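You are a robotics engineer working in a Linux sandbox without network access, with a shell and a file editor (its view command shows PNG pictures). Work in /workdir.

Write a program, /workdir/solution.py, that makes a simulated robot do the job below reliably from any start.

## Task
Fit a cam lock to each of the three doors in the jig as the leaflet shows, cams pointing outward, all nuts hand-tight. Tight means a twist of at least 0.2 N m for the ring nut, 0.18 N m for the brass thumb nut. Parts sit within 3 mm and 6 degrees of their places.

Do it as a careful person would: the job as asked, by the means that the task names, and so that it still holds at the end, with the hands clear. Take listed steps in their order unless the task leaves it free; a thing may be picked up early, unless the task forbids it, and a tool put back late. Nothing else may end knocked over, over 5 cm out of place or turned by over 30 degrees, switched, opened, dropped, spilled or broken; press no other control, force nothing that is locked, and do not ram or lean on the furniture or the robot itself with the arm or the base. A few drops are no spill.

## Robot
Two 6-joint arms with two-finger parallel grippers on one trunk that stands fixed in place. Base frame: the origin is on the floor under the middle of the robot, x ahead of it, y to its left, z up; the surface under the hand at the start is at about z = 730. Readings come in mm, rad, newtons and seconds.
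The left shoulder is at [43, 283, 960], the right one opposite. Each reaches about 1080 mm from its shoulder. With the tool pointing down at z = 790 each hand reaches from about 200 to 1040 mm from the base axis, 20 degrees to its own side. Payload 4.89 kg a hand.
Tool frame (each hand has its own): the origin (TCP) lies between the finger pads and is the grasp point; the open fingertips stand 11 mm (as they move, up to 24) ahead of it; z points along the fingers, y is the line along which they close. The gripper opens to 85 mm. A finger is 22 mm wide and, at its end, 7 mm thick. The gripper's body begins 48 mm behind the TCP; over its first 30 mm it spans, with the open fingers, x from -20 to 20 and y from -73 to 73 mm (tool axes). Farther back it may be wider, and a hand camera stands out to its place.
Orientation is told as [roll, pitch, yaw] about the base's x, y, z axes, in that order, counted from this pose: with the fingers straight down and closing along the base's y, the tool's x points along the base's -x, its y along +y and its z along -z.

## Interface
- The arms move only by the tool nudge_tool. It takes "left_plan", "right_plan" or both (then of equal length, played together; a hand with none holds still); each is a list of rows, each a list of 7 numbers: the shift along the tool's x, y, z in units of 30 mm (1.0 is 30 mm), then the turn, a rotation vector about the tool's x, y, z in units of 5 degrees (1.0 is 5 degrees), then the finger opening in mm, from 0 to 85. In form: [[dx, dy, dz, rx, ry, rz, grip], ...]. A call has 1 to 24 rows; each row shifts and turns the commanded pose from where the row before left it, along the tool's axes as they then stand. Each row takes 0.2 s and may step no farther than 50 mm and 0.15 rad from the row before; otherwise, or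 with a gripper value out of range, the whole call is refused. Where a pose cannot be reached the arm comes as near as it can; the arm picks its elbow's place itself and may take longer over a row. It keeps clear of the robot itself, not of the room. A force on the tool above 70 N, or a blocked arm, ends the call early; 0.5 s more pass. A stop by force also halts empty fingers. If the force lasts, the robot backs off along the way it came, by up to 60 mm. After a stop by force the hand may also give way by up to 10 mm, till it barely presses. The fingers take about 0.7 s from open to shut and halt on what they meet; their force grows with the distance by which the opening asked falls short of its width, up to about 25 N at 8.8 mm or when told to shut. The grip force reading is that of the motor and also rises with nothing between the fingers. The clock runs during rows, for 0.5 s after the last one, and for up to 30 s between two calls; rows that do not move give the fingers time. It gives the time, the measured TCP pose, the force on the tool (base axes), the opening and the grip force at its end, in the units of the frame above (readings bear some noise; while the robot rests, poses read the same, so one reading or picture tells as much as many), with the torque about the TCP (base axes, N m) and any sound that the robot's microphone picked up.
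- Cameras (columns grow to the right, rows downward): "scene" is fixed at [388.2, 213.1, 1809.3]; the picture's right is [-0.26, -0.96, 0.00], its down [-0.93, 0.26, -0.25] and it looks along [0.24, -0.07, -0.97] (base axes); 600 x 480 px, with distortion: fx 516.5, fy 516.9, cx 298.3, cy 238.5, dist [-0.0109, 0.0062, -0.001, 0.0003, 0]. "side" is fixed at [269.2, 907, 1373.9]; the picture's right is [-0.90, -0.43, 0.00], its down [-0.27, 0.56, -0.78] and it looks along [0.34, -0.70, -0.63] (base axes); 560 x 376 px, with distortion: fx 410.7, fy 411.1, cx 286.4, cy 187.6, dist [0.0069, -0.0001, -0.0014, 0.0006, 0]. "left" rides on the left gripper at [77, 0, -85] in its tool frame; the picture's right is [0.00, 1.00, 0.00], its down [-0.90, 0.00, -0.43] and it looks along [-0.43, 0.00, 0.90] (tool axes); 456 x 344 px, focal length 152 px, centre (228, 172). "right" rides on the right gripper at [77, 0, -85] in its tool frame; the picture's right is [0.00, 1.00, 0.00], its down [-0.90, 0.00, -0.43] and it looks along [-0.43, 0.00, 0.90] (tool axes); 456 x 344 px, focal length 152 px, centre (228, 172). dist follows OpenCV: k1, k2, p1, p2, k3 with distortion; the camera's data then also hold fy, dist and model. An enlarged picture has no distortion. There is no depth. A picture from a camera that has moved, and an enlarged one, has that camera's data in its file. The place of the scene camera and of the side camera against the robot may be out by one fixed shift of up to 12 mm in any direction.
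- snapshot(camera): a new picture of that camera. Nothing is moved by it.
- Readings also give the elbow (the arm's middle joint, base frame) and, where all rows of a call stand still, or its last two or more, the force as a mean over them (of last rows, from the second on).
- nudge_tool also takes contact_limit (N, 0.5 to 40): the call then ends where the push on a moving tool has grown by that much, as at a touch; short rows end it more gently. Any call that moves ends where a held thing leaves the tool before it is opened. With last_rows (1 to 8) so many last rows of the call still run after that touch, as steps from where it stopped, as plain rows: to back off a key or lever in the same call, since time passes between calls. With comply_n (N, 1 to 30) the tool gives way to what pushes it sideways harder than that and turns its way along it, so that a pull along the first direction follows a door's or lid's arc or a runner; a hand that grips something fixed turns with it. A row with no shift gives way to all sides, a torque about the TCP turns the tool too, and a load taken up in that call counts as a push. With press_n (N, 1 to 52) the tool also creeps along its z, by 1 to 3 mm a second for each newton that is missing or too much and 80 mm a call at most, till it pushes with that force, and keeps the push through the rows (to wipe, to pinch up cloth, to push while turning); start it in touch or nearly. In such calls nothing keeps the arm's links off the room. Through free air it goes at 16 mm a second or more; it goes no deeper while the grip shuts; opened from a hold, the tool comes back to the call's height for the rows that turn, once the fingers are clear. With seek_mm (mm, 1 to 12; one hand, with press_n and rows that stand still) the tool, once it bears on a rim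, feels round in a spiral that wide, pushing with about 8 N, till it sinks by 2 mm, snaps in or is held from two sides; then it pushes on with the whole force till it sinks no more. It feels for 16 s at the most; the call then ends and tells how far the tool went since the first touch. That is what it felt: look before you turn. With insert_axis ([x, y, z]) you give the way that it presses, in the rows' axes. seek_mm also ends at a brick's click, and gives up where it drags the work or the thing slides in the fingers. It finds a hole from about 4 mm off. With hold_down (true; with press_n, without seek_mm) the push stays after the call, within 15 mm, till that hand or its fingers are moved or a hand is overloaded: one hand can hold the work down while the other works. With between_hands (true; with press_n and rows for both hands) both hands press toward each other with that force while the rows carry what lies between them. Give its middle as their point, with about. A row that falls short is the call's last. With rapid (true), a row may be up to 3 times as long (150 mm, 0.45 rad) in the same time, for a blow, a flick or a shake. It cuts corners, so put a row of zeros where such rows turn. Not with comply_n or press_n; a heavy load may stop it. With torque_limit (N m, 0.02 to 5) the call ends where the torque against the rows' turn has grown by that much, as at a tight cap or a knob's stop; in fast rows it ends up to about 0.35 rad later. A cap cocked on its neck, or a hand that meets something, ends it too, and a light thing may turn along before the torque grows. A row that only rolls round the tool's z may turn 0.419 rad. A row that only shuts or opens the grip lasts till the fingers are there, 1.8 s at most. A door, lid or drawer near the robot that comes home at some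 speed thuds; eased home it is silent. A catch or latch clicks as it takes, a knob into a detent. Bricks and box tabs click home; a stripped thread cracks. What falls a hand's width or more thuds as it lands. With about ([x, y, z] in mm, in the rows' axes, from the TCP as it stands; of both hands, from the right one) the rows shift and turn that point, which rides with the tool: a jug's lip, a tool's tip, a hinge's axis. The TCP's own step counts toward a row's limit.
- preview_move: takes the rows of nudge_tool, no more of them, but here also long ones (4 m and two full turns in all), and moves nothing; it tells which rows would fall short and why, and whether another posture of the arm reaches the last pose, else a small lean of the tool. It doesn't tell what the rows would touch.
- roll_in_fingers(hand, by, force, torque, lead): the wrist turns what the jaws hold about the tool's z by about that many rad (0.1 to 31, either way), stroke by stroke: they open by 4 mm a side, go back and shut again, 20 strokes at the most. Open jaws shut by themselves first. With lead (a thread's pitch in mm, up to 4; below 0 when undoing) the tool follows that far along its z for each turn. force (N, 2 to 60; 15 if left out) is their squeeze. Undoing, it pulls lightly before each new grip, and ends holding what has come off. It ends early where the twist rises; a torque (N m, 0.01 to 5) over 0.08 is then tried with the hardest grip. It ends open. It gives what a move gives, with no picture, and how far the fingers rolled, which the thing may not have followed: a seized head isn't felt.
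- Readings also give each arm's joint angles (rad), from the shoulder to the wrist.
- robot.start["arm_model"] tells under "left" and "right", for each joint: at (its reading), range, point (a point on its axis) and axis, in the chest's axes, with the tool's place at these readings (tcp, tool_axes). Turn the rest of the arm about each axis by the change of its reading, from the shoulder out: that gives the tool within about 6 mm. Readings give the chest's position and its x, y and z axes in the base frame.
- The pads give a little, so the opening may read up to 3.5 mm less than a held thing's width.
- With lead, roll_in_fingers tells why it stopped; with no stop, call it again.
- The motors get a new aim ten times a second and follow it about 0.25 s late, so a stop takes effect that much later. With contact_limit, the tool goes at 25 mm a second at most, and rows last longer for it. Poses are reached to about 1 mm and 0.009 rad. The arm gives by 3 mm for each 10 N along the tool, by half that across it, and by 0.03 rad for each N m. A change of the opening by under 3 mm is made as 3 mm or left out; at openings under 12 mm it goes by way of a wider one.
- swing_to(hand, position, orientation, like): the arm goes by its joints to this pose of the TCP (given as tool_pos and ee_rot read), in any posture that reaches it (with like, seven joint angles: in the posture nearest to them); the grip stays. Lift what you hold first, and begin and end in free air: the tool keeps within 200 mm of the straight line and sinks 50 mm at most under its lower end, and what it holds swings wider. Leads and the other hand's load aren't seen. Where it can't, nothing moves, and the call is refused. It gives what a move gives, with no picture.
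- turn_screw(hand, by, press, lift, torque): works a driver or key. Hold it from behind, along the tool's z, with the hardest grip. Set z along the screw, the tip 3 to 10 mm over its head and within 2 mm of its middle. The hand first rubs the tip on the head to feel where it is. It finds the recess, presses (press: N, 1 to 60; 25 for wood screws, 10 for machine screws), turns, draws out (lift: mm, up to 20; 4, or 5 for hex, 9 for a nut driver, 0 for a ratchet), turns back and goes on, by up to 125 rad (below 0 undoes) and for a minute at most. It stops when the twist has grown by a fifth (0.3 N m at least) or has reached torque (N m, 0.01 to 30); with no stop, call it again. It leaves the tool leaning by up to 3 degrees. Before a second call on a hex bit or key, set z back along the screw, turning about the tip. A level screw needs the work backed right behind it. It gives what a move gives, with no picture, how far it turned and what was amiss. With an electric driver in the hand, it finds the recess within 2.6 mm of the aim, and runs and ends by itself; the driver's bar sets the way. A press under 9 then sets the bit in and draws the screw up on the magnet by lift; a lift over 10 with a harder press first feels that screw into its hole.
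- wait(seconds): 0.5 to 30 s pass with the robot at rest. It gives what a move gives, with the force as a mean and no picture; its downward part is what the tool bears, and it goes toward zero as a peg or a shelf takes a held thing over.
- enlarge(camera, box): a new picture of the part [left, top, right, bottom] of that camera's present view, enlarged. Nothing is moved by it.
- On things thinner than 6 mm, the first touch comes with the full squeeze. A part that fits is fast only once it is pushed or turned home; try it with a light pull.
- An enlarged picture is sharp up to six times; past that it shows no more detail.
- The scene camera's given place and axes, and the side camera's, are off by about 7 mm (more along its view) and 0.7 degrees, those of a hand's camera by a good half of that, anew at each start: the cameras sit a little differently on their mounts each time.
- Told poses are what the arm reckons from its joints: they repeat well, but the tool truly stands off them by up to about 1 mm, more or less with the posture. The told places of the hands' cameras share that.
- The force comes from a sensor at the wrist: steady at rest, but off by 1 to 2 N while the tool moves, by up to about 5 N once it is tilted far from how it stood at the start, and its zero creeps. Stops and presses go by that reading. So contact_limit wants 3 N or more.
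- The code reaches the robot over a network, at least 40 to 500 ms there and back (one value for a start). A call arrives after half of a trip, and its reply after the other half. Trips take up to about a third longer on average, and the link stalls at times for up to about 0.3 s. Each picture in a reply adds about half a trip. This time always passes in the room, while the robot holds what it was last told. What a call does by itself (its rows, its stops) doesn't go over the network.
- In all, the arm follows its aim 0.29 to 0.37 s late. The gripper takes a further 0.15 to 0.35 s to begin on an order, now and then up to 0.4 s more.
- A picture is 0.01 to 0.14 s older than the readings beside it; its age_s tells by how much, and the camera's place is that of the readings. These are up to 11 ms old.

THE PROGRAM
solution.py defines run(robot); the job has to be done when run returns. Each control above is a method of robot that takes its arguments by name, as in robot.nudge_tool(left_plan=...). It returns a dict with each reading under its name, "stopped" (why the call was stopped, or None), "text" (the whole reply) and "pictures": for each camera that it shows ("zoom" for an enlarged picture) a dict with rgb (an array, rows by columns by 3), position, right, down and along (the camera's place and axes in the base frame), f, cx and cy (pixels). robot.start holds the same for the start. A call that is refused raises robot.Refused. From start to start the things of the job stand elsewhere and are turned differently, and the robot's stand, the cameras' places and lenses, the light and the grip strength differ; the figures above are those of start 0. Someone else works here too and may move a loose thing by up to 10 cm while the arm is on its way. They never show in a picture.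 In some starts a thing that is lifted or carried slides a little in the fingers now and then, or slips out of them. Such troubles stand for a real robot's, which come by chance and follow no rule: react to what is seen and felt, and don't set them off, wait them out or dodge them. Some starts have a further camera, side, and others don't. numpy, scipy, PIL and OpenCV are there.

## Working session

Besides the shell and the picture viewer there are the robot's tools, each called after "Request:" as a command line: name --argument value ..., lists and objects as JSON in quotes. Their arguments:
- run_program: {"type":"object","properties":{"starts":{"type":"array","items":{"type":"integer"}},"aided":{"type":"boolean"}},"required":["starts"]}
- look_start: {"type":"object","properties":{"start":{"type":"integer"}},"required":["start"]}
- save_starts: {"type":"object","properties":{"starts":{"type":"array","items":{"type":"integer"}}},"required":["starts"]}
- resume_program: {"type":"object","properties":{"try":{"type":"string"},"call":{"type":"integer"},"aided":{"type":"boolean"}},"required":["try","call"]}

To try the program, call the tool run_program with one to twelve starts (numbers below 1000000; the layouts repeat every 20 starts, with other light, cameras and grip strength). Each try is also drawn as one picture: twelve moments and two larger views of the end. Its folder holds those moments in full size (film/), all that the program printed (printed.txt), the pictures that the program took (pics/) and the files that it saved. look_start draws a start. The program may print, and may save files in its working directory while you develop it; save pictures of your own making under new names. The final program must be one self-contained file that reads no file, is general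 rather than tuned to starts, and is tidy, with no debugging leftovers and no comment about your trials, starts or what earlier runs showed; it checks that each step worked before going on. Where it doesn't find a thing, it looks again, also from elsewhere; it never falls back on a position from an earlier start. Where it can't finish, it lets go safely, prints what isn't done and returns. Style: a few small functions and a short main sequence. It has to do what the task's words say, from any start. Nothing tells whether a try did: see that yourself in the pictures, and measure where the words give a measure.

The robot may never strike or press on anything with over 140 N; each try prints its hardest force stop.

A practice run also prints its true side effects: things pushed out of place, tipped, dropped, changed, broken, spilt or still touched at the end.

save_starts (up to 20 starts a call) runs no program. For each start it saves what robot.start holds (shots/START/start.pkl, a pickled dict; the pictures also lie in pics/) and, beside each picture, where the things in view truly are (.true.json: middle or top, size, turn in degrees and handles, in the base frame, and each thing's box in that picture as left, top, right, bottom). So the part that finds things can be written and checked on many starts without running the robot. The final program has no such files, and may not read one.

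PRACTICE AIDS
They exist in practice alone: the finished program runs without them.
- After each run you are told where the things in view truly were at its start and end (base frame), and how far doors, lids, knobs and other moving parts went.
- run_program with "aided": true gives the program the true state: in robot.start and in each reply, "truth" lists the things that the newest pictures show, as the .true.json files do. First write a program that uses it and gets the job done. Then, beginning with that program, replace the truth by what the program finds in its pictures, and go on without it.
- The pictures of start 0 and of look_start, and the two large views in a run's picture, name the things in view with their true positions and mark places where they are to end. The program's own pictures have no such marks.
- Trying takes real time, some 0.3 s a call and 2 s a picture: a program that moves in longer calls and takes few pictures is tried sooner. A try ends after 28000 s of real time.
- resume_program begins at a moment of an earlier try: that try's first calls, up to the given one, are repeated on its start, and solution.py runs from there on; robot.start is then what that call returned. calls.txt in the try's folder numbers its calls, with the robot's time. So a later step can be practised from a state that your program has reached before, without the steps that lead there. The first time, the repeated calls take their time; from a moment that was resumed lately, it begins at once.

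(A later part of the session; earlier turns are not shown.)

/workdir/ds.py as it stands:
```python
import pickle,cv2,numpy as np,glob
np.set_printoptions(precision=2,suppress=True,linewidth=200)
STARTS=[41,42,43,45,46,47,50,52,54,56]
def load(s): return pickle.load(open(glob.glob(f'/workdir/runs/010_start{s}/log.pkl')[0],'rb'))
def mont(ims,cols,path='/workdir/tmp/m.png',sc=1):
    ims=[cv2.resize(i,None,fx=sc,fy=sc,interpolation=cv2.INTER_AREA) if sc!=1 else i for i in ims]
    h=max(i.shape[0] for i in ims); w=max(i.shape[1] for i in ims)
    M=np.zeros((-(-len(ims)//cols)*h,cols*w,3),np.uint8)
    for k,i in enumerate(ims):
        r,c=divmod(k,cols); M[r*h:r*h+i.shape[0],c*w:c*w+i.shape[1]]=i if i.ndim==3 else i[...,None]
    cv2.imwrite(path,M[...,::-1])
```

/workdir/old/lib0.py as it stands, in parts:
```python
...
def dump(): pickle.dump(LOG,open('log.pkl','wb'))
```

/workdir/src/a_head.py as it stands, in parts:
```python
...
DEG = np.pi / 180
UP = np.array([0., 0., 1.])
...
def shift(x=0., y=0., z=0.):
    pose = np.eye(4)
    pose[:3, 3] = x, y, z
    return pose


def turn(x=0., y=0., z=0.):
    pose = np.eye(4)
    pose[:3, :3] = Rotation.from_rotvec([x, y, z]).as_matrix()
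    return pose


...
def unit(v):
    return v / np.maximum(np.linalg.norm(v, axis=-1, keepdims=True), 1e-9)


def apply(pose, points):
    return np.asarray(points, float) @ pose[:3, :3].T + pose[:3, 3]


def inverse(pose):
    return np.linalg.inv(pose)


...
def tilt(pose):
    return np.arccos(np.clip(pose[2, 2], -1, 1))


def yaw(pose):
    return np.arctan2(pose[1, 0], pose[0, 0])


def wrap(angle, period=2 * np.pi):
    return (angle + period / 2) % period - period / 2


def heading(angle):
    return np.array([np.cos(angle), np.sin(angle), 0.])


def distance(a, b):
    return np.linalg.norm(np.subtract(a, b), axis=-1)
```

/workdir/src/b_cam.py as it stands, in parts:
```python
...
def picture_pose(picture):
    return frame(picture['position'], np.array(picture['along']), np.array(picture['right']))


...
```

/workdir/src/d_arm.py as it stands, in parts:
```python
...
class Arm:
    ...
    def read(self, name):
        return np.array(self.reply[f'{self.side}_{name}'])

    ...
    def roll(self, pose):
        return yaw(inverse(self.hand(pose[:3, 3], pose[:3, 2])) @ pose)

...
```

View /workdir/tmp/m.png

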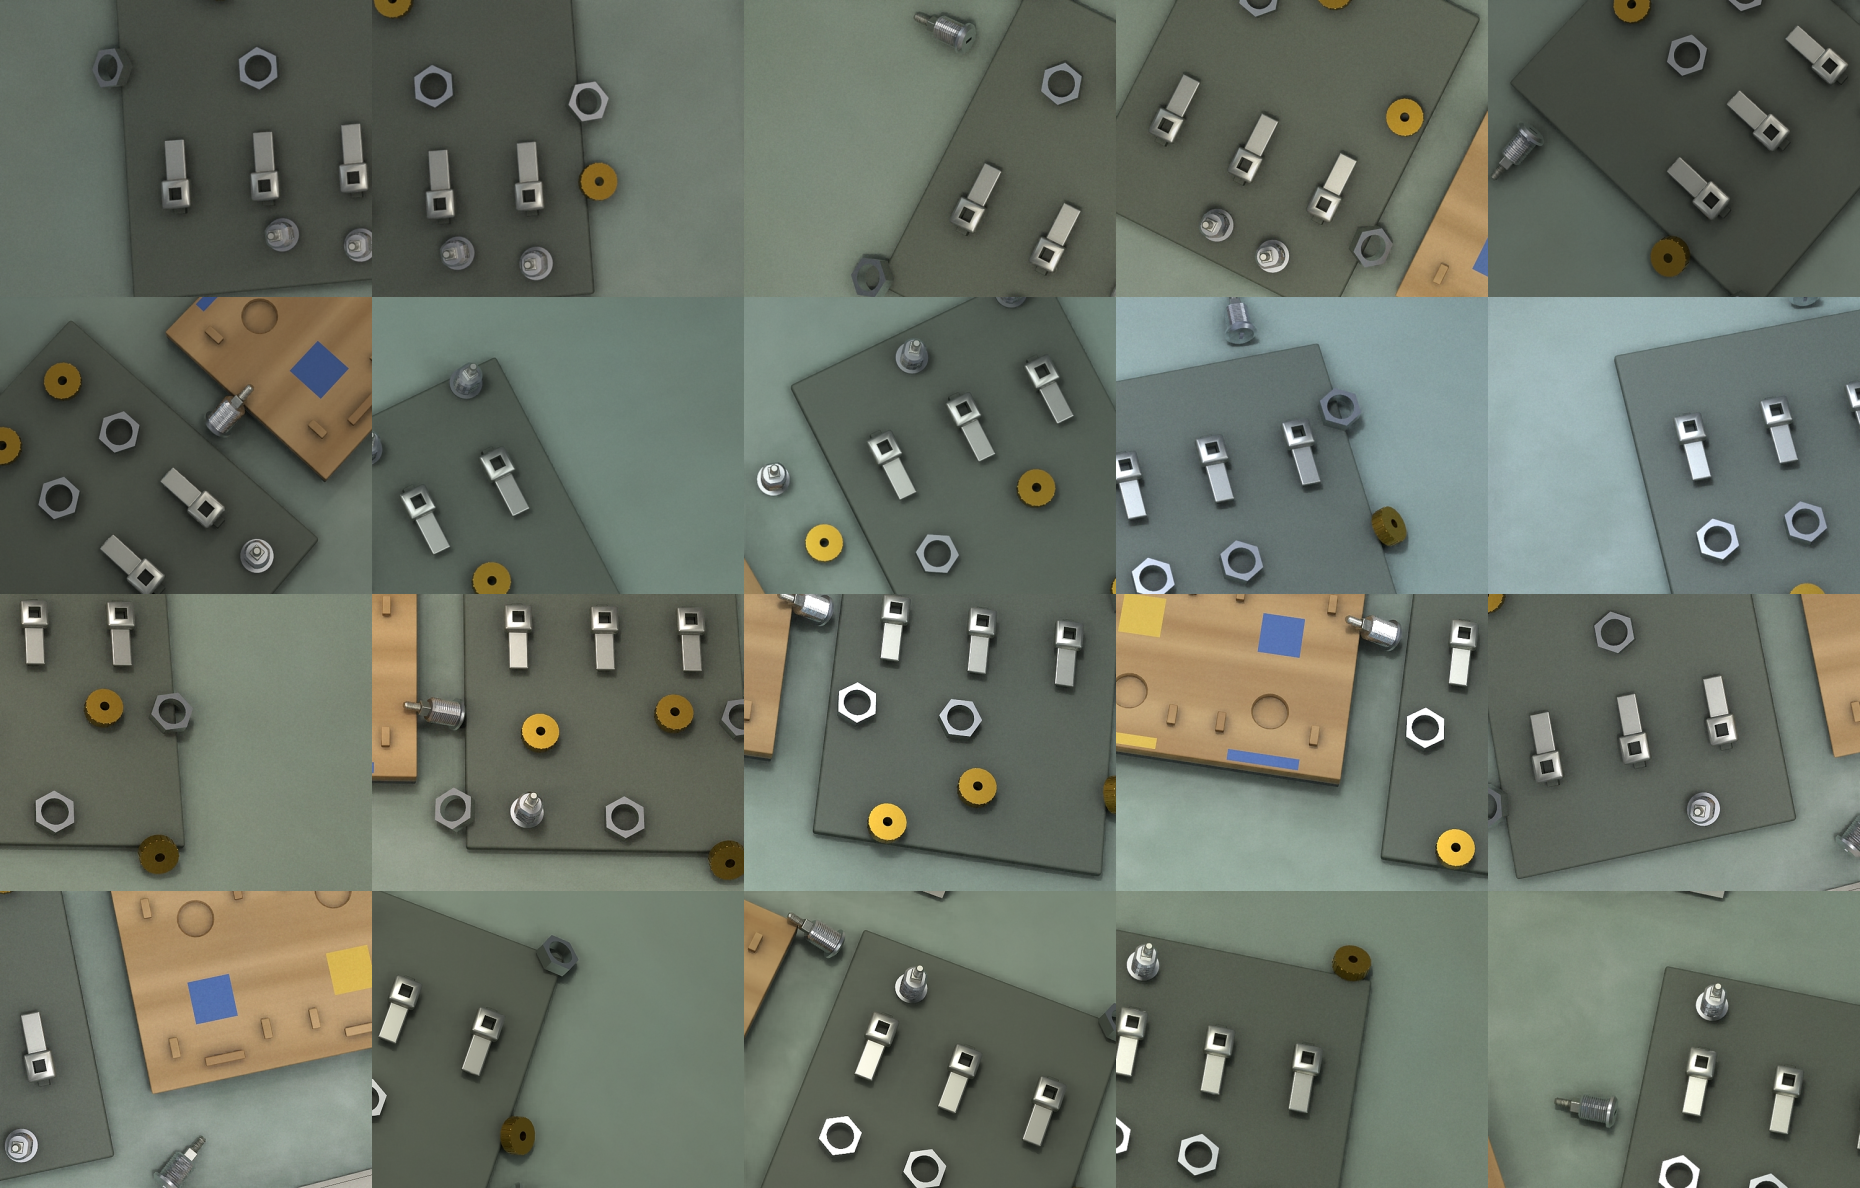

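View /workdir/tmp/m2.png

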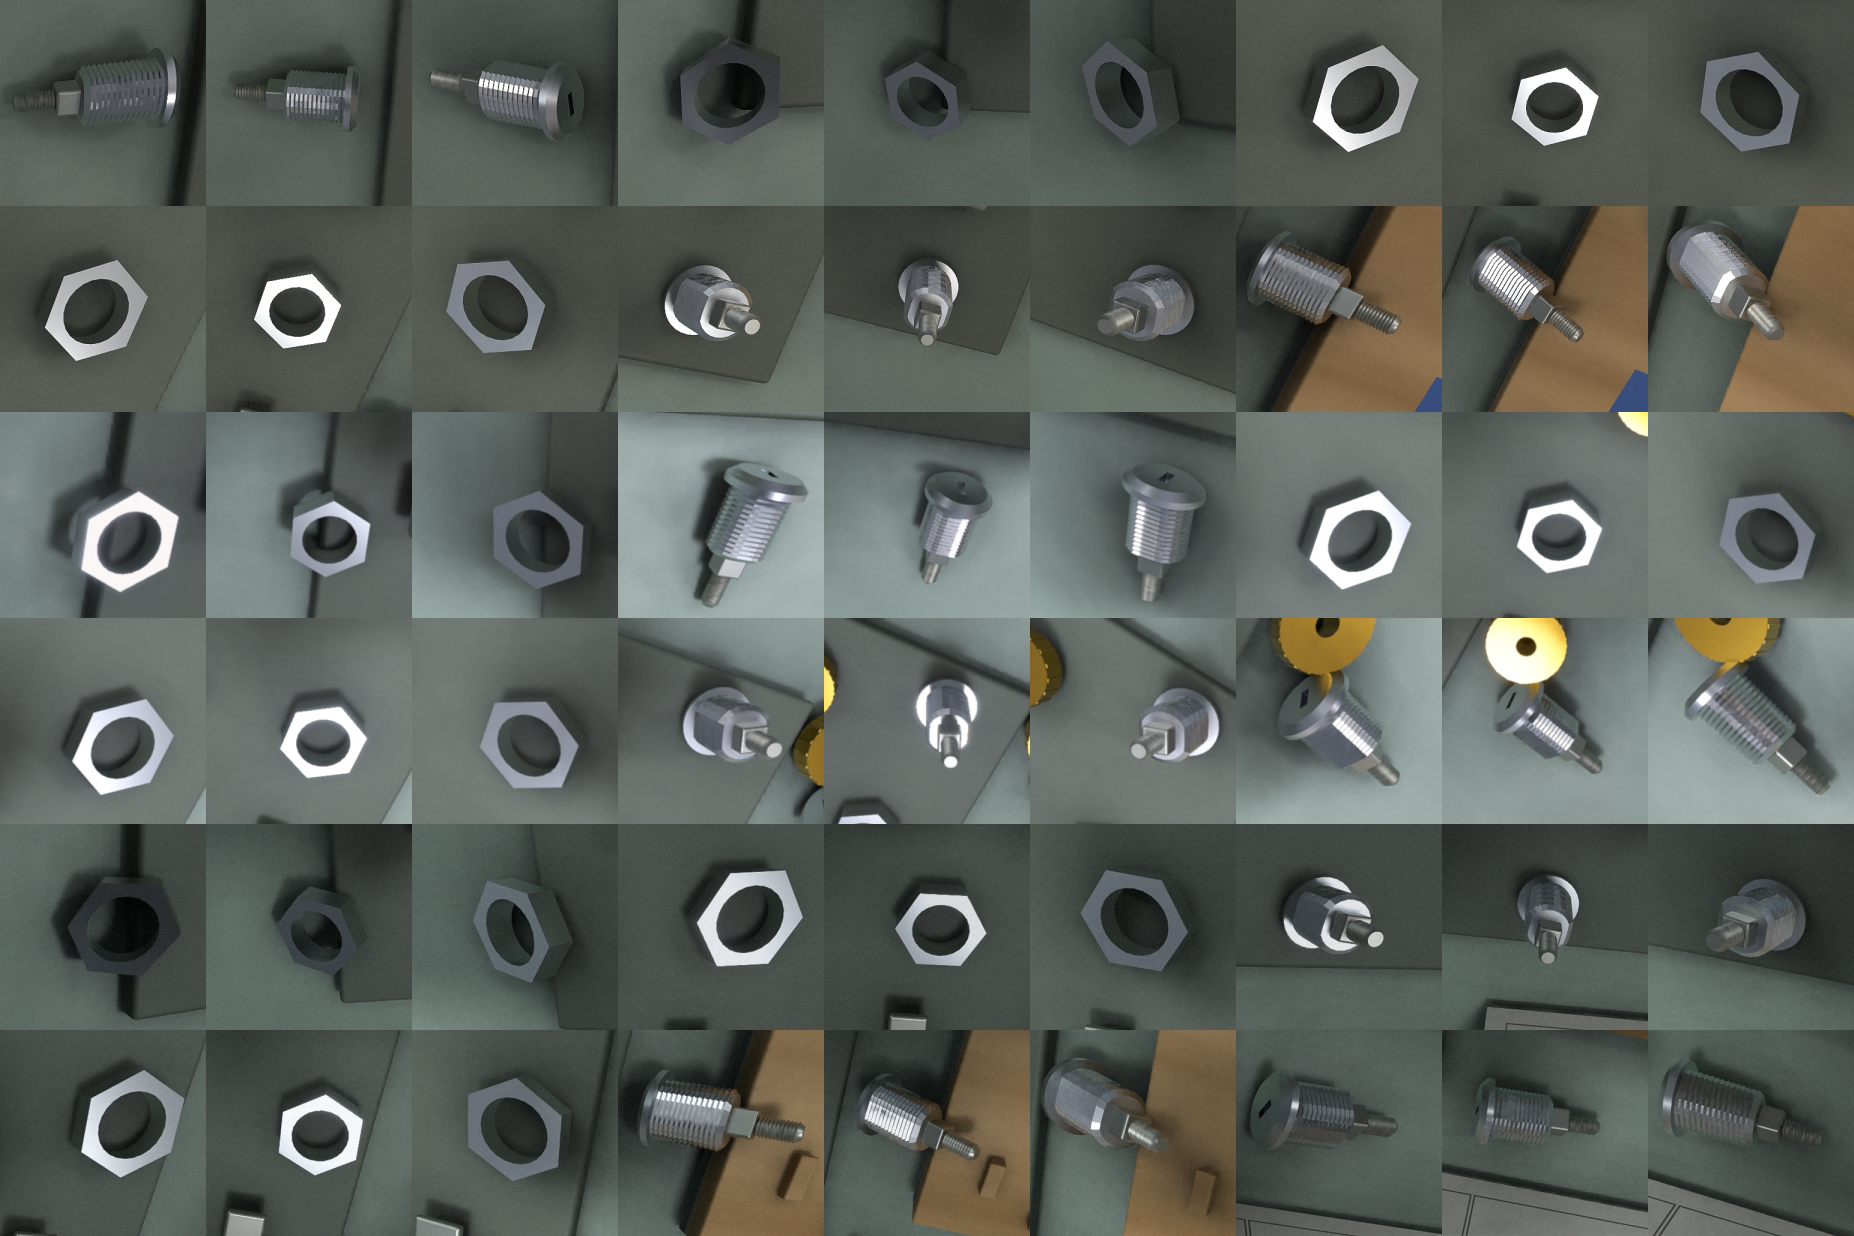

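```bash
cd /workdir && cat > src/c_vision.py <<'E'


class View:
    """A picture, its edges and the camera that took it."""

    OPPONENT = np.array([[.33, .34, .33], [1., -1., 0.], [-.5, -.5, 1.]], np.float32)

    def __init__(self, picture, camera):
        self.camera, self.told, self.rgb = camera, picture_pose(picture), picture['rgb']
        self.f, self.centre = picture['f'], np.array([picture['cx'], picture['cy']]) - .5
        self.blinds = camera.arm.fingers() if camera.arm else []
        smooth = cv2.GaussianBlur(self.rgb.astype(np.float32) @ self.OPPONENT.T, (0, 0), 1.1)
        down, right = np.gradient(smooth, axis=(0, 1))
        self.edges = ((right + 1j * down) ** 2).sum(2).astype(np.complex64)     # edge directions, doubled
        self.floor = max(4 * np.median(np.sqrt(np.abs(self.edges))), 1.)

    @property
    def pose(self):
        return self.told @ self.camera.fix

    def pixels(self, seen):
        return seen[..., :2] / seen[..., 2:] * self.f + self.centre

    def project(self, points):
        return self.pixels(apply(inverse(self.pose), points))

    def ray(self, pixels):
        flat = (np.asarray(pixels) - self.centre) / self.f
        return unit(np.concatenate([flat, np.ones_like(flat[..., :1])], -1) @ self.pose[:3, :3].T)

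    def on_plane(self, pixels, z):
        eye, ray = self.pose[:3, 3], self.ray(pixels)
        return eye + ray * (z - eye[2]) / ray[..., 2:]

    def scale(self, point):
        """mm per pixel at the point."""
        return apply(inverse(self.pose), point)[2] / self.f

    def inside(self, pixels, margin=3):
        return ((pixels > margin) & (pixels < np.array(self.rgb.shape[1::-1]) - margin)).all(-1)

    def outline(self, shape, seen, shown):
        """Pixels and edge normals (complex) of the shown points of a shape at the pose seen by the camera."""
        points = apply(seen, shape.points[shown])
        pixels = self.pixels(points)
        along = (self.pixels(points + shape.tangents[shown] @ seen[:3, :3].T * .1) - pixels) @ [1, 1j]
        length = np.abs(along) + 1e-9
        return pixels, 1j * along / length, shape.lengths[shown] * length * points[:, 2] / self.f * 10

    def match(self, shape, seen, reach, others=()):
        """For each visible point of the shape, the picture's edge that suits it best within reach."""
        pose = self.pose @ seen
        shown = np.flatnonzero(shape.visible(inverse(seen)[:3, 3]))
        for planes in (*self.blinds, *others):
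            shown = shown[~hidden(apply(pose, shape.points[shown]), self.pose[:3, 3], planes)]
        pixels, normals, lengths = self.outline(shape, seen, shown)
        keep = self.inside(pixels)
        shown, pixels, normals, lengths = shown[keep], pixels[keep], normals[keep], lengths[keep]
        scale = apply(seen, shape.points[shown])[:, 2] / self.f
        reach = max(reach * self.f / apply(seen, shape.middle)[2], 1.5)
        offsets = np.linspace(-reach - 1, reach + 1, 2 * int(reach + 2) + 1)
        line = (pixels @ [1, 1j])[:, None] + normals[:, None] * offsets
        edges = ndimage.map_coordinates(self.edges, [line.imag, line.real], order=1, mode='nearest')
        agree = (edges * normals[:, None].conj() ** 2).real
        size = np.sqrt(np.maximum(agree, 0))
        before, at, after = size[:, :-2], size[:, 1:-1], size[:, 2:]
        merit = at / (at + self.floor) * (agree / (np.abs(edges) + 1e-6))[:, 1:-1] ** 4 * (at >= before) * (at >= after)
        peak = offsets[1:-1] + np.diff(offsets)[0] * (after - before) / np.maximum(4 * at - 2 * before - 2 * after, 1e-6)
        near = np.exp(-(peak / reach) ** 2)
        best = np.arange(len(shown)), (merit * near * (at + 1e-6) ** .15).argmax(1)
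        normals = np.c_[normals.real, normals.imag]
        return Match(shape.points[shown], pixels + normals * peak[best][:, None] * (merit[best] > 0)[:, None],
                     normals * scale[:, None], lengths, merit[best], (merit * near)[best])

    def responses(self, scale, cell):
        """Maps of how well the picture shows a sharp edge in each of 12 directions, a cell to the pixel."""
        size = np.sqrt(np.abs(self.edges))
        sharp = np.maximum(size - .7 * cv2.GaussianBlur(size, (0, 0), 2.5), 0)
        strength, angle = sharp / (sharp + self.floor / 2), np.angle(self.edges)
        maps = []
        for k in range(12):
            answer = strength * np.exp(4 * (np.cos(angle - k * np.pi / 6) - 1))
            answer = cv2.GaussianBlur(answer.astype(np.float32), (0, 0), .7 * cell / scale)
            answer = cv2.resize(answer, None, fx=scale / cell, fy=scale / cell, interpolation=cv2.INTER_AREA)
            maps.append(answer - .7 * cv2.GaussianBlur(answer, (0, 0), 3))
        return np.array(maps)


@dataclass
class Match:
    points: np.ndarray
    pixels: np.ndarray
    normals: np.ndarray
    lengths: np.ndarray
    merit: np.ndarray
    support: np.ndarray


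# ---------------------------------------------------------------- shapes and their poses in pictures

def hidden(points, eye, planes):
    """Which points a convex solid, given by its planes, hides from the eye."""
    height = points @ planes[:, :3].T + planes[:, 3] + .05
    rate = (eye - points) @ planes[:, :3].T
    cross = -height / np.where(np.abs(rate) < 1e-9, 1e-9, rate)
    enter = np.where(rate < -1e-9, cross, 0).max(1, initial=0)
    return enter < np.where(rate >= -1e-9, cross, 1).min(1, initial=1)


def sphere(count):
    z = (2 * np.arange(count) + 1) / count - 1
    angle = np.arange(count) * np.pi * (3 - 5 ** .5)
    return np.c_[np.sqrt(1 - z * z) * np.cos(angle), np.sqrt(1 - z * z) * np.sin(angle), z]


def disc(radius, z, sides=32, flat=np.inf):
    angle = (np.arange(sides) + .5) * 2 * np.pi / sides
    return np.c_[np.clip(radius * np.cos(angle), -flat, flat), radius * np.sin(angle), np.full(sides, z)]


def oblong(width, length, z, x=0., y=0.):
    return np.array([[x + a * width / 2, y + b * length / 2, z] for a, b in ((-1, -1), (1, -1), (1, 1), (-1, 1))])


class Shape:
    """Points on the edges of a thing made of convex solids, with closed lines on its top or bottom faces."""

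    EYES = sphere(400)

    def __init__(self, solids, tops=(), bottoms=(), spacing=1.):
        edges, self.solids, self.corners, self.cache = [], [], [np.vstack(solid) for solid in solids], {}
        for corners in self.corners:
            hull = ConvexHull(corners)
            self.solids.append(np.unique(hull.equations.round(6), axis=0))
            for face, k in itertools.product(range(len(hull.simplices)), range(3)):
                normals = hull.equations[[face, hull.neighbors[face, k]], :3]
                if face < hull.neighbors[face, k] and normals[0] @ normals[1] < .9999:
                    edges.append((*corners[np.delete(hull.simplices[face], k)], *normals, normals[0] @ normals[1] < .8))
        for lines, normal in ((tops, UP), (bottoms, -UP)):
            edges += [(a, b, normal, normal, True) for line in lines for a, b in zip(line, np.roll(line, 1, 0))]
        rows = []
        for a, b, left, right, crease in edges:
            count = int(np.ceil(distance(a, b) / spacing))
            rows += [(a + (b - a) * (k + .5) / count, unit(b - a), distance(a, b) / count, left, right, crease)
                     for k in range(count)]
        self.points, self.tangents, self.lengths, self.left, self.right, self.crease = map(np.array, zip(*rows))
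        self.middle = (self.points.min(0) + self.points.max(0)) / 2
        self.radius = distance(self.points, self.middle).max()

    def visible(self, eye):
        left, right = (((eye - self.points) * normals).sum(1) > 0 for normals in (self.left, self.right))
        shown = np.where(self.crease, left | right, left ^ right)
        for planes in self.solids:
            shown[shown] = ~hidden(self.points[shown], eye, planes)
        return shown

    def roughly_visible(self, eye):
        k = (self.EYES @ (eye - self.middle)).argmax()
        if k not in self.cache:
            self.cache[k] = np.flatnonzero(self.visible(self.middle + self.EYES[k] * 1000))
        return self.cache[k]

    def planes(self, pose):
        return [planes @ inverse(pose) for planes in self.solids]


def search(shape, views, turns, centre, extent, cell=1., count=6):
    """The best few poses of a shape among these turns, with its middle within extent of centre."""
    places = np.array(list(itertools.product(*[np.arange(-e, e + .01, cell) for e in extent]))) + centre
    poses = [shift(*centre) @ rotation @ shift(*-shape.middle) for rotation in turns]
    total = np.zeros((len(turns), len(places)), np.float32)
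    for view in views:
        scale = view.scale(centre)
        offsets = np.rint((view.project(places) - view.project(centre)) * scale / cell).astype(int)
        low, span = offsets.min(0), np.ptp(offsets, axis=0) + 1
        pad = int(np.abs(offsets).max()) + 2
        maps = np.pad(view.responses(scale, cell), ((0, 0), (pad, pad), (pad, pad)))
        windows = np.lib.stride_tricks.sliding_window_view(maps, span[::-1], axis=(1, 2))
        camera = inverse(view.pose)
        for row, pose in zip(total, poses):
            seen = camera @ pose
            pixels, normals, lengths = view.outline(shape, seen, shape.roughly_visible(-seen[:3, 3] @ seen[:3, :3]))
            keep = view.inside(pixels)
            x, y = (np.rint((pixels[keep] + .5) * scale / cell - .5).astype(int) + pad + low).T
            direction = np.rint(np.angle(normals[keep]) * 12 / np.pi).astype(int) % 12
            answer = np.tensordot(lengths[keep].astype(np.float32), windows[direction, y, x], 1)
            row += answer[offsets[:, 1] - low[1], offsets[:, 0] - low[0]] / np.sqrt(lengths.sum())
    found = []
    for k in np.argsort(-total.max(1)):
        pose = shift(*places[total[k].argmax()] - centre) @ poses[k]
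        if all(pose[:3, 2] @ other[:3, 2] < .97 or distance(pose[:3, 3], other[:3, 3]) > 3 * cell for other in found):
            found.append(pose)
        if len(found) == count:
            break
    return found


def align(shape, views, seen, spread, reaches, others=()):
    """The numbers x, expected within spread of zero, at which the poses seen(x) lay the shape on the views' edges."""
    x, spread = np.zeros(len(spread)), np.array(spread, float)
    for reach in reaches:
        matches = [view.match(shape, pose, reach, others) for view, pose in zip(views, seen(x))]
        weight = np.concatenate([match.lengths * match.merit for match in matches]) / .6 ** 2

        def misfit(x):
            return np.concatenate([((view.pixels(apply(pose, match.points)) - match.pixels) * match.normals).sum(1)
                                   for view, pose, match in zip(views, seen(x), matches)])
        errors = misfit(x)
        slopes = np.array([(misfit(x + step) - errors) / 1e-4 for step in np.eye(len(x)) * 1e-4]).T
        change = np.zeros(len(x))
        for _ in range(4):
            trust = weight / (1 + ((errors + slopes @ change) / (reach / 3)) ** 2)
            change = -np.linalg.solve(slopes.T * trust @ slopes + np.diag(spread ** -2),
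                                      slopes.T * trust @ errors + x / spread ** 2)
        x += change
    return x


def moved(pose, x, about):
    """The pose shifted by x[:3] and turned by x[3:], both in its own axes, about a point of its own."""
    return pose @ shift(*about + x[:3]) @ turn(*x[3:6]) @ shift(*-about)


def refine(shape, views, pose, spread=(4, 4, 4, .2, .2, .3), reaches=(2, 1.5, 1, .7, .5, .4), others=()):
    cameras = [inverse(view.pose) for view in views]

    def seen(x):
        trial = moved(pose, x, shape.middle)
        return [camera @ trial for camera in cameras]
    return moved(pose, align(shape, views, seen, spread, reaches, others), shape.middle)


def support(shape, views, pose, others=(), reach=.4):
    """The share of the shape's visible edges that the views bear out, and their length in a view."""
    matches = [view.match(shape, inverse(view.pose) @ pose, reach, others) for view in views]
    length = sum(match.lengths.sum() for match in matches) + 1e-6
    return sum(match.lengths @ match.support for match in matches) / length, length / len(views)
E
cat > src/e_parts.py <<'E'


# ---------------------------------------------------------------- the things of the job

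def turns(tilts, step, spins=(0,)):
    """Turns that tip the z axis by these angles to all sides, step apart, each with these spins (degrees)."""
    return [turn(*heading(side) * tip * DEG) @ turn(z=spin * DEG) for tip in tilts for spin in spins
            for side in np.linspace(0, 2 * np.pi, int(360 * np.sin(tip * DEG) / step) + 1, endpoint=False)]


STATIONS = (-100., 0., 100.)
PATCHES = [(x, y, width, length) for x in STATIONS for y, width, length in ((22, 30, 30), (-72, 50, 8))]
JIG = Shape([], tops=[oblong(width, length, .5, x, y) for x, y, width, length in PATCHES]
            + [disc(13.2, 0) + [x, -36, 0] for x in STATIONS], spacing=2.)
BARREL = Shape([[disc(9.5, 0), disc(11.5, 2), disc(11.5, 4)],
                [disc(9, 4, flat=8), disc(9, 23.5, flat=8), disc(7.5, 25, flat=6.5)],
                [oblong(8, 8, 25), oblong(8, 8, 32)], [disc(3, 32, 16), disc(3, 43, 16), disc(2, 44, 16)]])
RING = Shape([[disc(15.01, 0, 6), disc(15.01, 9, 6)]], tops=[disc(9.4, 9)], bottoms=[disc(9.4, 0)])
THUMB = Shape([[disc(13, 0), disc(13, 12)]], tops=[disc(3.3, 12, 16)], bottoms=[disc(3.3, 0, 16)])
CAM = Shape([[oblong(20, 20, 0), oblong(20, 20, 8)], [oblong(14, 28, 0, y=-24), oblong(14, 28, 3, y=-24)]],
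            tops=[oblong(8.6, 8.6, 8)], bottoms=[oblong(8.6, 8.6, 0)])
DOOR = Shape([[oblong(58, 120, 0), oblong(58, 120, 10)]], tops=[disc(9.35, 10, flat=8.35) - [0, 36, 0]], spacing=2.)
E
cat > vt.py <<'E'
import sys,time,types,importlib
from ds import *
exec(''.join(open('/workdir/src/'+f).read() for f in('a_head.py','b_cam.py','c_vision.py','d_arm.py','e_parts.py')))
class Cam:
    def __init__(s,name): s.name,s.fix,s.arm=name,np.eye(4),None
class FakeArm:
    def __init__(s,e): s.tool,s.w=e['tool'],e['w']
    def fingers(s): return []
def views(L,tag,cams,name=None):
    out=[]
    for e in L:
        if e['tag']==tag and (name is None or e['cam']==name):
            c=cams[e['cam']]; c.arm=FakeArm(e) if e['tool'] is not None else None
            v=View(e['pic'],c); v.P=e['P']; out.append(v)
    return out
def draw(v,shape,pose,im=None,col=(0,255,0),others=()):
    im=v.rgb.copy() if im is None else im
    m=v.match(shape,inverse(v.pose)@pose,.4,others)
    for u,s in zip(v.project(apply(pose,m.points)),m.support):
        cv2.circle(im,(int(u[0]*16),int(u[1]*16)),14,col if s>.3 else (255,0,0),-1,cv2.LINE_AA,4)
    return im
def calibrate(V,cam,J):
    def seen(x):
        fix=shift(*x[:3])@turn(*x[3:6]); P=J@shift(*x[6:9])@turn(z=x[9])
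        return [inverse(v.told@fix)@P for v in V]
    x=align(JIG,V,seen,[4,4,4,.01,.01,.01,3,3,3,.03],(7,6,5,4,3,2,1.5,1,.7,.5,.4))
    cam.fix=shift(*x[:3])@turn(*x[3:6]); return J@shift(*x[6:9])@turn(z=x[9]),x
E
cat > t1.py <<'E'
from vt import *
F={}
for s in STARTS:
    L=load(s); cams={n:Cam(n) for n in('scene','left','right')}
    j=[t for t in L[0]['truth'] if 'jig' in t['name']][0]; J0=shift(*j['centre'][:2],750)@turn(z=j['yaw']*DEG)
    for n in('left','right'):
        t0=time.time(); V=views(L,'calib',cams,n); J,x=calibrate(V,cams[n],J0)
        print(s,n,x[:3],x[3:6]/DEG,'jig',x[6:9],round(x[9]/DEG,2),np.array([support(JIG,[v],J)[0] for v in V]),round(time.time()-t0,1))
    F[s]=dict(left=cams['left'].fix,right=cams['right'].fix,J=J)
pickle.dump(F,open('tmp/fix.pkl','wb'))
E
python3 t1.py
```

```text
41 left [ 0.97 -2.35 -2.54] [-0.3  -0.02 -0.09] jig [ 0.24 -0.64 -0.34] -0.54 [0.66 0.79 0.7  0.73 0.73] 0.1
41 right [ 0.23 -0.77 -4.85] [0.17 0.06 0.03] jig [ 0.32  0.09 -0.58] -0.42 [0.7  0.77 0.73 0.72 0.78] 0.1
42 left [-1.05 -1.39 10.05] [ 0.31  0.17 -0.55] jig [-0.31 -0.05 -0.25] 0.21 [0.68 0.75 0.78 0.79 0.71] 0.1
42 right [-2.15 -1.36  1.06] [-0.1  -0.17  0.03] jig [ 0.28 -0.36 -1.48] -0.05 [0.66 0.82 0.79 0.84 0.72] 0.1
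43 left [0.16 0.5  6.98] [ 0.36  0.32 -0.32] jig [0.1  0.73 0.13] -0.15 [0.68 0.74 0.75 0.77 0.69] 0.1
43 right [1.37 2.37 0.95] [-0.27 -0.26 -0.11] jig [-0.31  0.81 -0.48] -0.12 [0.68 0.82 0.76 0.8  0.71] 0.1
45 left [ 1.92  4.44 -9.03] [-0.28 -0.14 -0.69] jig [-0.73 -0.31  0.32] 0.03 [0.64 0.66 0.62 0.63 0.72] 0.1
45 right [2.34 0.94 1.81] [-0.18 -0.01 -0.44] jig [-0.03  0.   -0.67] 0.23 [0.69 0.73 0.74 0.72 0.81] 0.1
46 left [-1.17 -2.64 -1.07] [-0.08 -0.01  0.07] jig [-0.41 -0.58  0.02] -0.32 [0.71 0.82 0.76 0.71 0.8 ] 0.1
46 right [-4.17 -4.96 -3.49] [-0.17  0.03 -0.48] jig [-0.24 -1.09 -0.22] -0.12 [0.68 0.73 0.77 0.73 0.8 ] 0.1
47 left [-3.29 -1.21 -1.57] [-0.41 -0.1   0.65] jig [ 0.92 -1.03 -0.01] -0.42 [0.62 0.59 0.63 0.46 0.61] 0.1
47 right [-2.25 -3.09 -6.2 ] [ 0.25  0.23 -0.11] jig [-0.06 -0.45  0.13] 0.19 [0.68 0.82 0.78 0.83 0.71] 0.1
50 left [-1.54 -0.06 -1.64] [-0.15  0.16 -0.17] jig [-0.27 -1.19  0.07] -0.18 [0.65 0.66 0.69 0.74 0.65] 0.1
50 right [-1.81  1.    3.27] [-0.15  0.16  0.1 ] jig [-0.4  -1.1  -0.77] 0.14 [0.62 0.67 0.72 0.73 0.68] 0.1
52 left [ 1.05  2.32 -4.9 ] [ 0.17 -0.38 -0.23] jig [-0.44 -0.06 -0.1 ] 0.03 [0.68 0.66 0.7  0.77 0.7 ] 0.1
52 right [-1.49 -0.65 -0.77] [-0.34 -0.34 -0.07] jig [-0.3  -0.76 -0.57] 0.1 [0.66 0.79 0.76 0.79 0.71] 0.1
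54 left [-2.16 -2.97 -5.13] [-0.25  0.33 -0.05] jig [0.03 0.26 0.07] -0.31 [0.66 0.61 0.72 0.75 0.63] 0.1
54 right [-0.98 -0.6   3.78] [-0.16  0.24  0.27] jig [-0.26  0.89 -0.73] -0.48 [0.66 0.8  0.77 0.76 0.75] 0.2
56 left [-2.72  1.52  3.59] [-0.12 -0.16  0.16] jig [-0.07 -0.47 -0.13] 0.31 [0.66 0.83 0.8  0.78 0.77] 0.2
56 right [-0.94 -2.25 -3.98] [-0.34 -0.23 -0.11] jig [ 0.26  0.79 -0.37] -0.02 [0.73 0.79 0.76 0.72 0.81] 0.1
```

```bash
cd /workdir && cat >> vt.py <<'E'
FIX=pickle.load(open('/workdir/tmp/fix.pkl','rb'))
def setup(s):
    L=load(s); cams={n:Cam(n) for n in('scene','left','right')}
    for n in('left','right'): cams[n].fix=FIX[s][n]
    return L,cams,FIX[s]['J']
E
cat > t2.py <<'E'
from vt import *
K={'barrel':(BARREL,turns([0],8,range(0,180,15))+turns([35,52,67,83,98],9),180),'ring':(RING,turns([0,15,30,45],15,range(0,60,12)),60),
   'thumb':(THUMB,turns([0,15,30,45,60],15),360),'cam':(CAM,turns([0],8,range(0,360,6)),360)}
def locate(name,V,P):
    shape,T,_=K[name]
    c=[refine(shape,V,p) for p in search(shape,V,T,P,(8,8,10))]
    best=max(c,key=lambda p:support(shape,V,p)[0]); 
    if name=='barrel':
        best=max([refine(shape,V,best@turn(z=a*DEG),reaches=(1,.7,.5,.4)) for a in range(0,180,30)],key=lambda p:support(shape,V,p)[0])
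    return best,support(shape,V,best)[0]
ims={k:[] for k in K}
for s in map(int,sys.argv[1:]):
    L,cams,J=setup(s); T=sorted(L[0]['truth'],key=lambda t:t['centre'][1])
    for k,t in enumerate(T):
        V=views(L,'close %d %s'%(k,t['name']),cams)
        if not V: continue
        name=[n for n in K if n in t['name']][0]; t0=time.time()
        p,sc=locate(name,V,V[0].P); shape=K[name][0]; dt=time.time()-t0
        print(s,name[:4],apply(p,shape.middle)-t['centre'],'tilt %.1f/%d'%(tilt(p)/DEG,t['tilt']),'yaw %.1f'%(wrap(yaw(p)/DEG-t['yaw'],K[name][2]) if t['tilt']==0 and name!='thumb' else 0),'sc %.2f'%sc,'%.1fs'%dt)
        ims[name]+=[draw(v,shape,p)[:,56:400] for v in V]
mont(ims['barrel'][:9]+ims['ring'][:9]+ims['cam'][:3]+ims['thumb'][:3],6,sc=.9)
E
python3 t2.py 43 46
```

```text
43 barr [ 0.55 -0.4  -0.88] tilt 98.1/98 yaw 0.0 sc 0.33 0.8s
43 thum [ 0.94  0.05 -0.43] tilt 21.1/21 yaw 0.0 sc 0.45 0.2s
43 ring [ 0.98  0.39 -0.47] tilt 25.1/25 yaw 0.0 sc 0.59 0.3s
43 cam [-0.07  0.13  1.4 ] tilt 6.3/0 yaw 0.3 sc 0.37 0.2s
43 thum [ 1.12 -0.03 -0.5 ] tilt 1.6/0 yaw 0.0 sc 0.51 0.2s
43 ring [1.02 0.25 0.36] tilt 0.3/0 yaw 0.4 sc 0.58 0.3s
43 cam [0.61 0.74 0.69] tilt 8.7/0 yaw 0.3 sc 0.33 0.3s
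43 thum [ 0.5  -0.22 -0.28] tilt 0.1/0 yaw 0.0 sc 0.55 0.2s
43 ring [0.38 0.3  0.35] tilt 0.9/0 yaw 0.8 sc 0.61 0.3s
43 cam [ 0.21 -0.37  0.16] tilt 6.9/0 yaw 0.3 sc 0.37 0.2s
43 barr [ 0.39  0.49 -0.11] tilt 0.2/0 yaw -0.2 sc 0.52 0.7s
43 barr [ 1.06 -0.01 -0.27] tilt 54.6/54 yaw 0.0 sc 0.45 0.7s
46 thum [-0.13  0.45 -0.13] tilt 40.2/40 yaw 0.0 sc 0.43 0.3s
46 ring [0.16 0.65 0.7 ] tilt 0.9/0 yaw -0.2 sc 0.56 0.3s
46 cam [0.77 0.9  0.36] tilt 2.1/0 yaw 0.2 sc 0.34 0.3s
46 barr [ 0.29  0.15 -0.09] tilt 101.0/100 yaw 0.0 sc 0.36 0.7s
46 cam [ 1.17  0.98 -0.44] tilt 12.1/0 yaw 3.1 sc 0.31 0.3s
46 ring [0.55 0.63 0.66] tilt 0.2/0 yaw 0.4 sc 0.52 0.3s
46 thum [0.43 0.81 0.17] tilt 1.9/0 yaw 0.0 sc 0.48 0.2s
46 cam [0.61 0.62 0.51] tilt 2.7/0 yaw 1.7 sc 0.32 0.2s
46 ring [0.42 0.83 0.43] tilt 1.4/0 yaw 0.5 sc 0.55 0.3s
46 barr [-0.07  0.34  0.48] tilt 0.4/0 yaw 0.4 sc 0.40 0.7s
46 thum [ 0.51  0.76 -0.17] tilt 1.7/0 yaw 0.0 sc 0.50 0.2s
46 barr [ 0.48  0.49 -0.17] tilt 96.6/97 yaw 0.0 sc 0.41 0.7s
```

View /workdir/tmp/m.png

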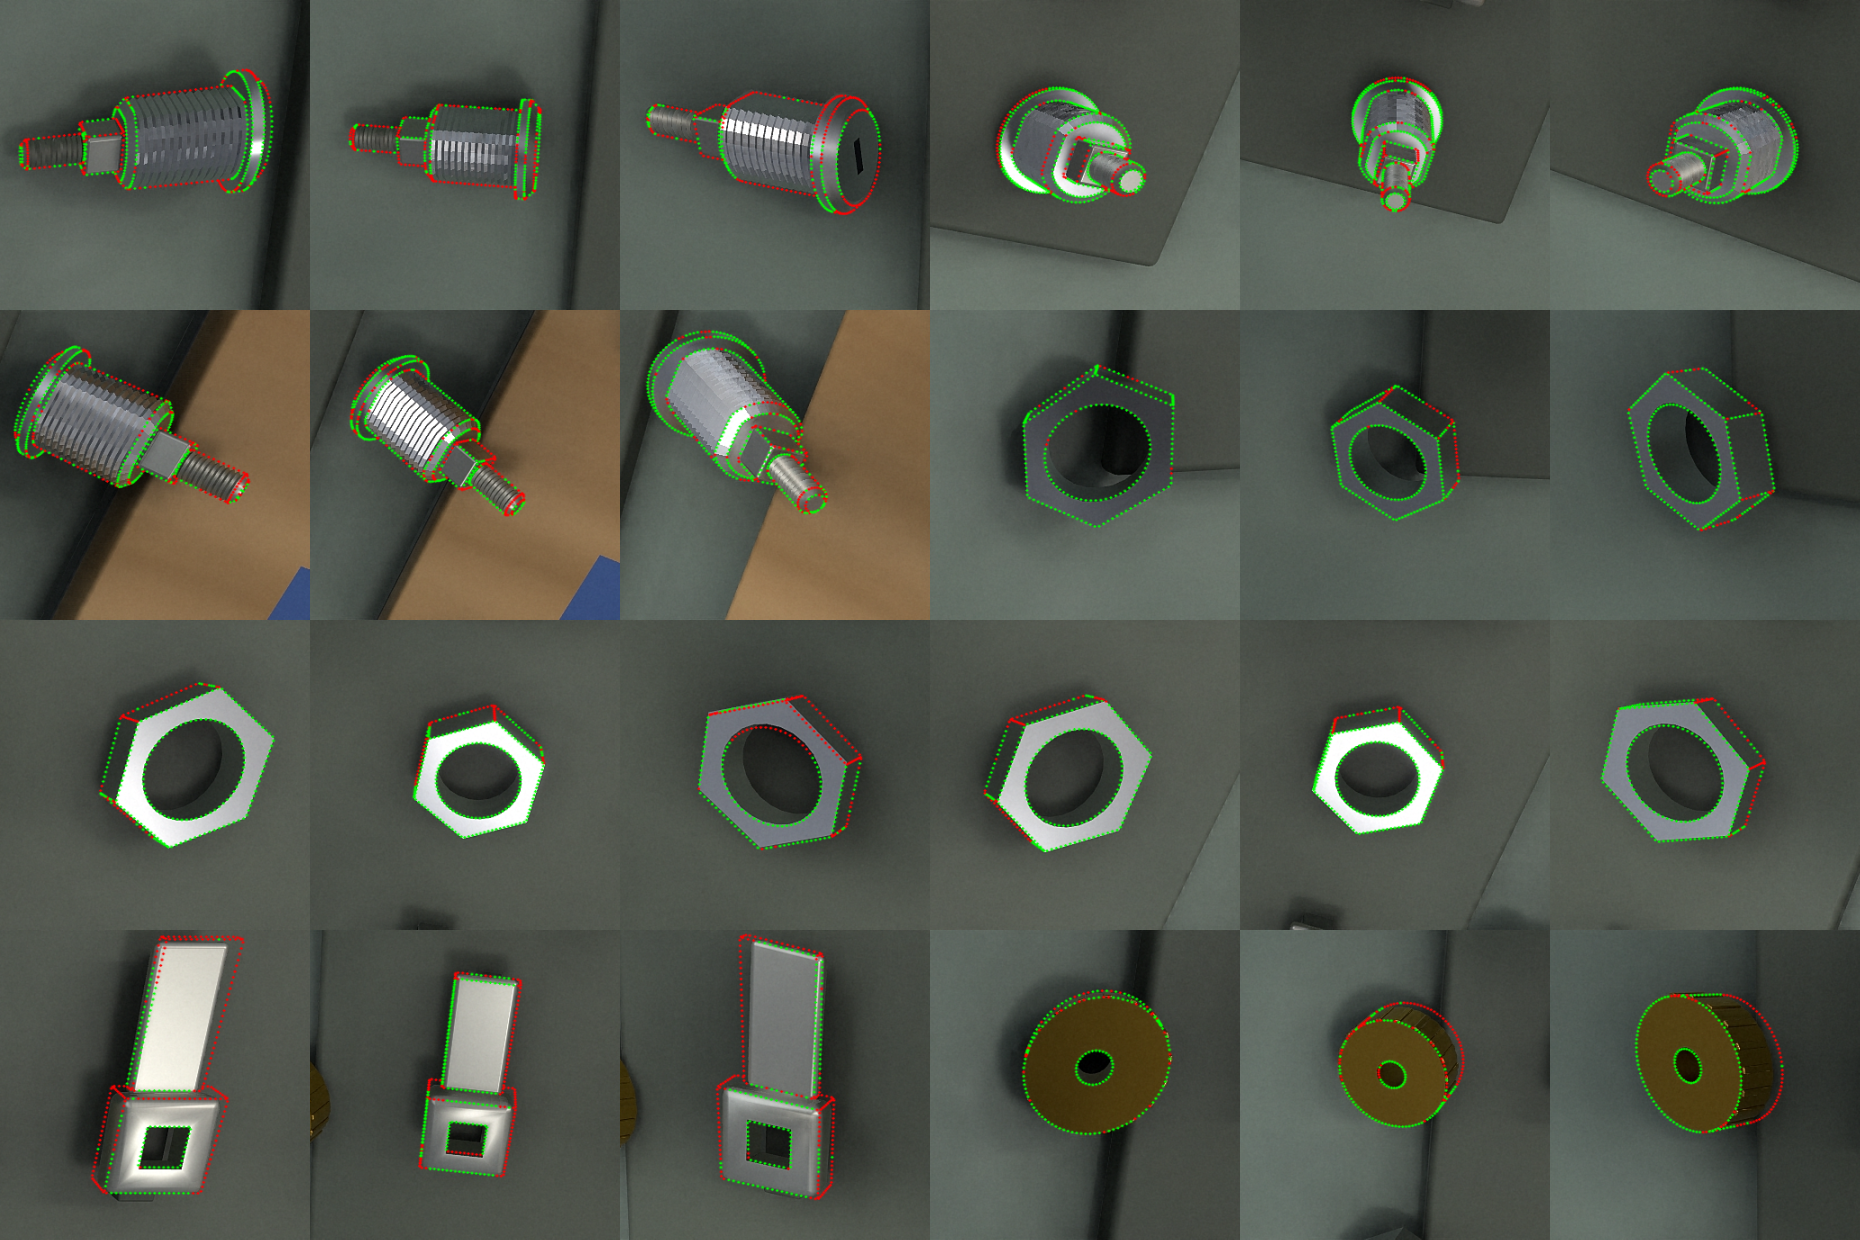

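```bash
cd /workdir && python3 - <<'E'
from vt import *
ims=[]
for s,nm in((47,'cam'),(45,'cam'),(47,'thumb')):
    L=load(s); E=[e for e in L if e['tag'].startswith('close') and nm in e['tag']][3:6]
    for e in E:
        im=e['pic']['rgb'][:,100:356] if nm=='cam' else e['pic']['rgb'][44:300,100:356]
        ims.append(cv2.resize((255*(im/255.)**.7).astype(np.uint8),None,fx=1.5,fy=1.5,interpolation=cv2.INTER_CUBIC))
mont(ims,5)
E
```

```text
(no output)
```

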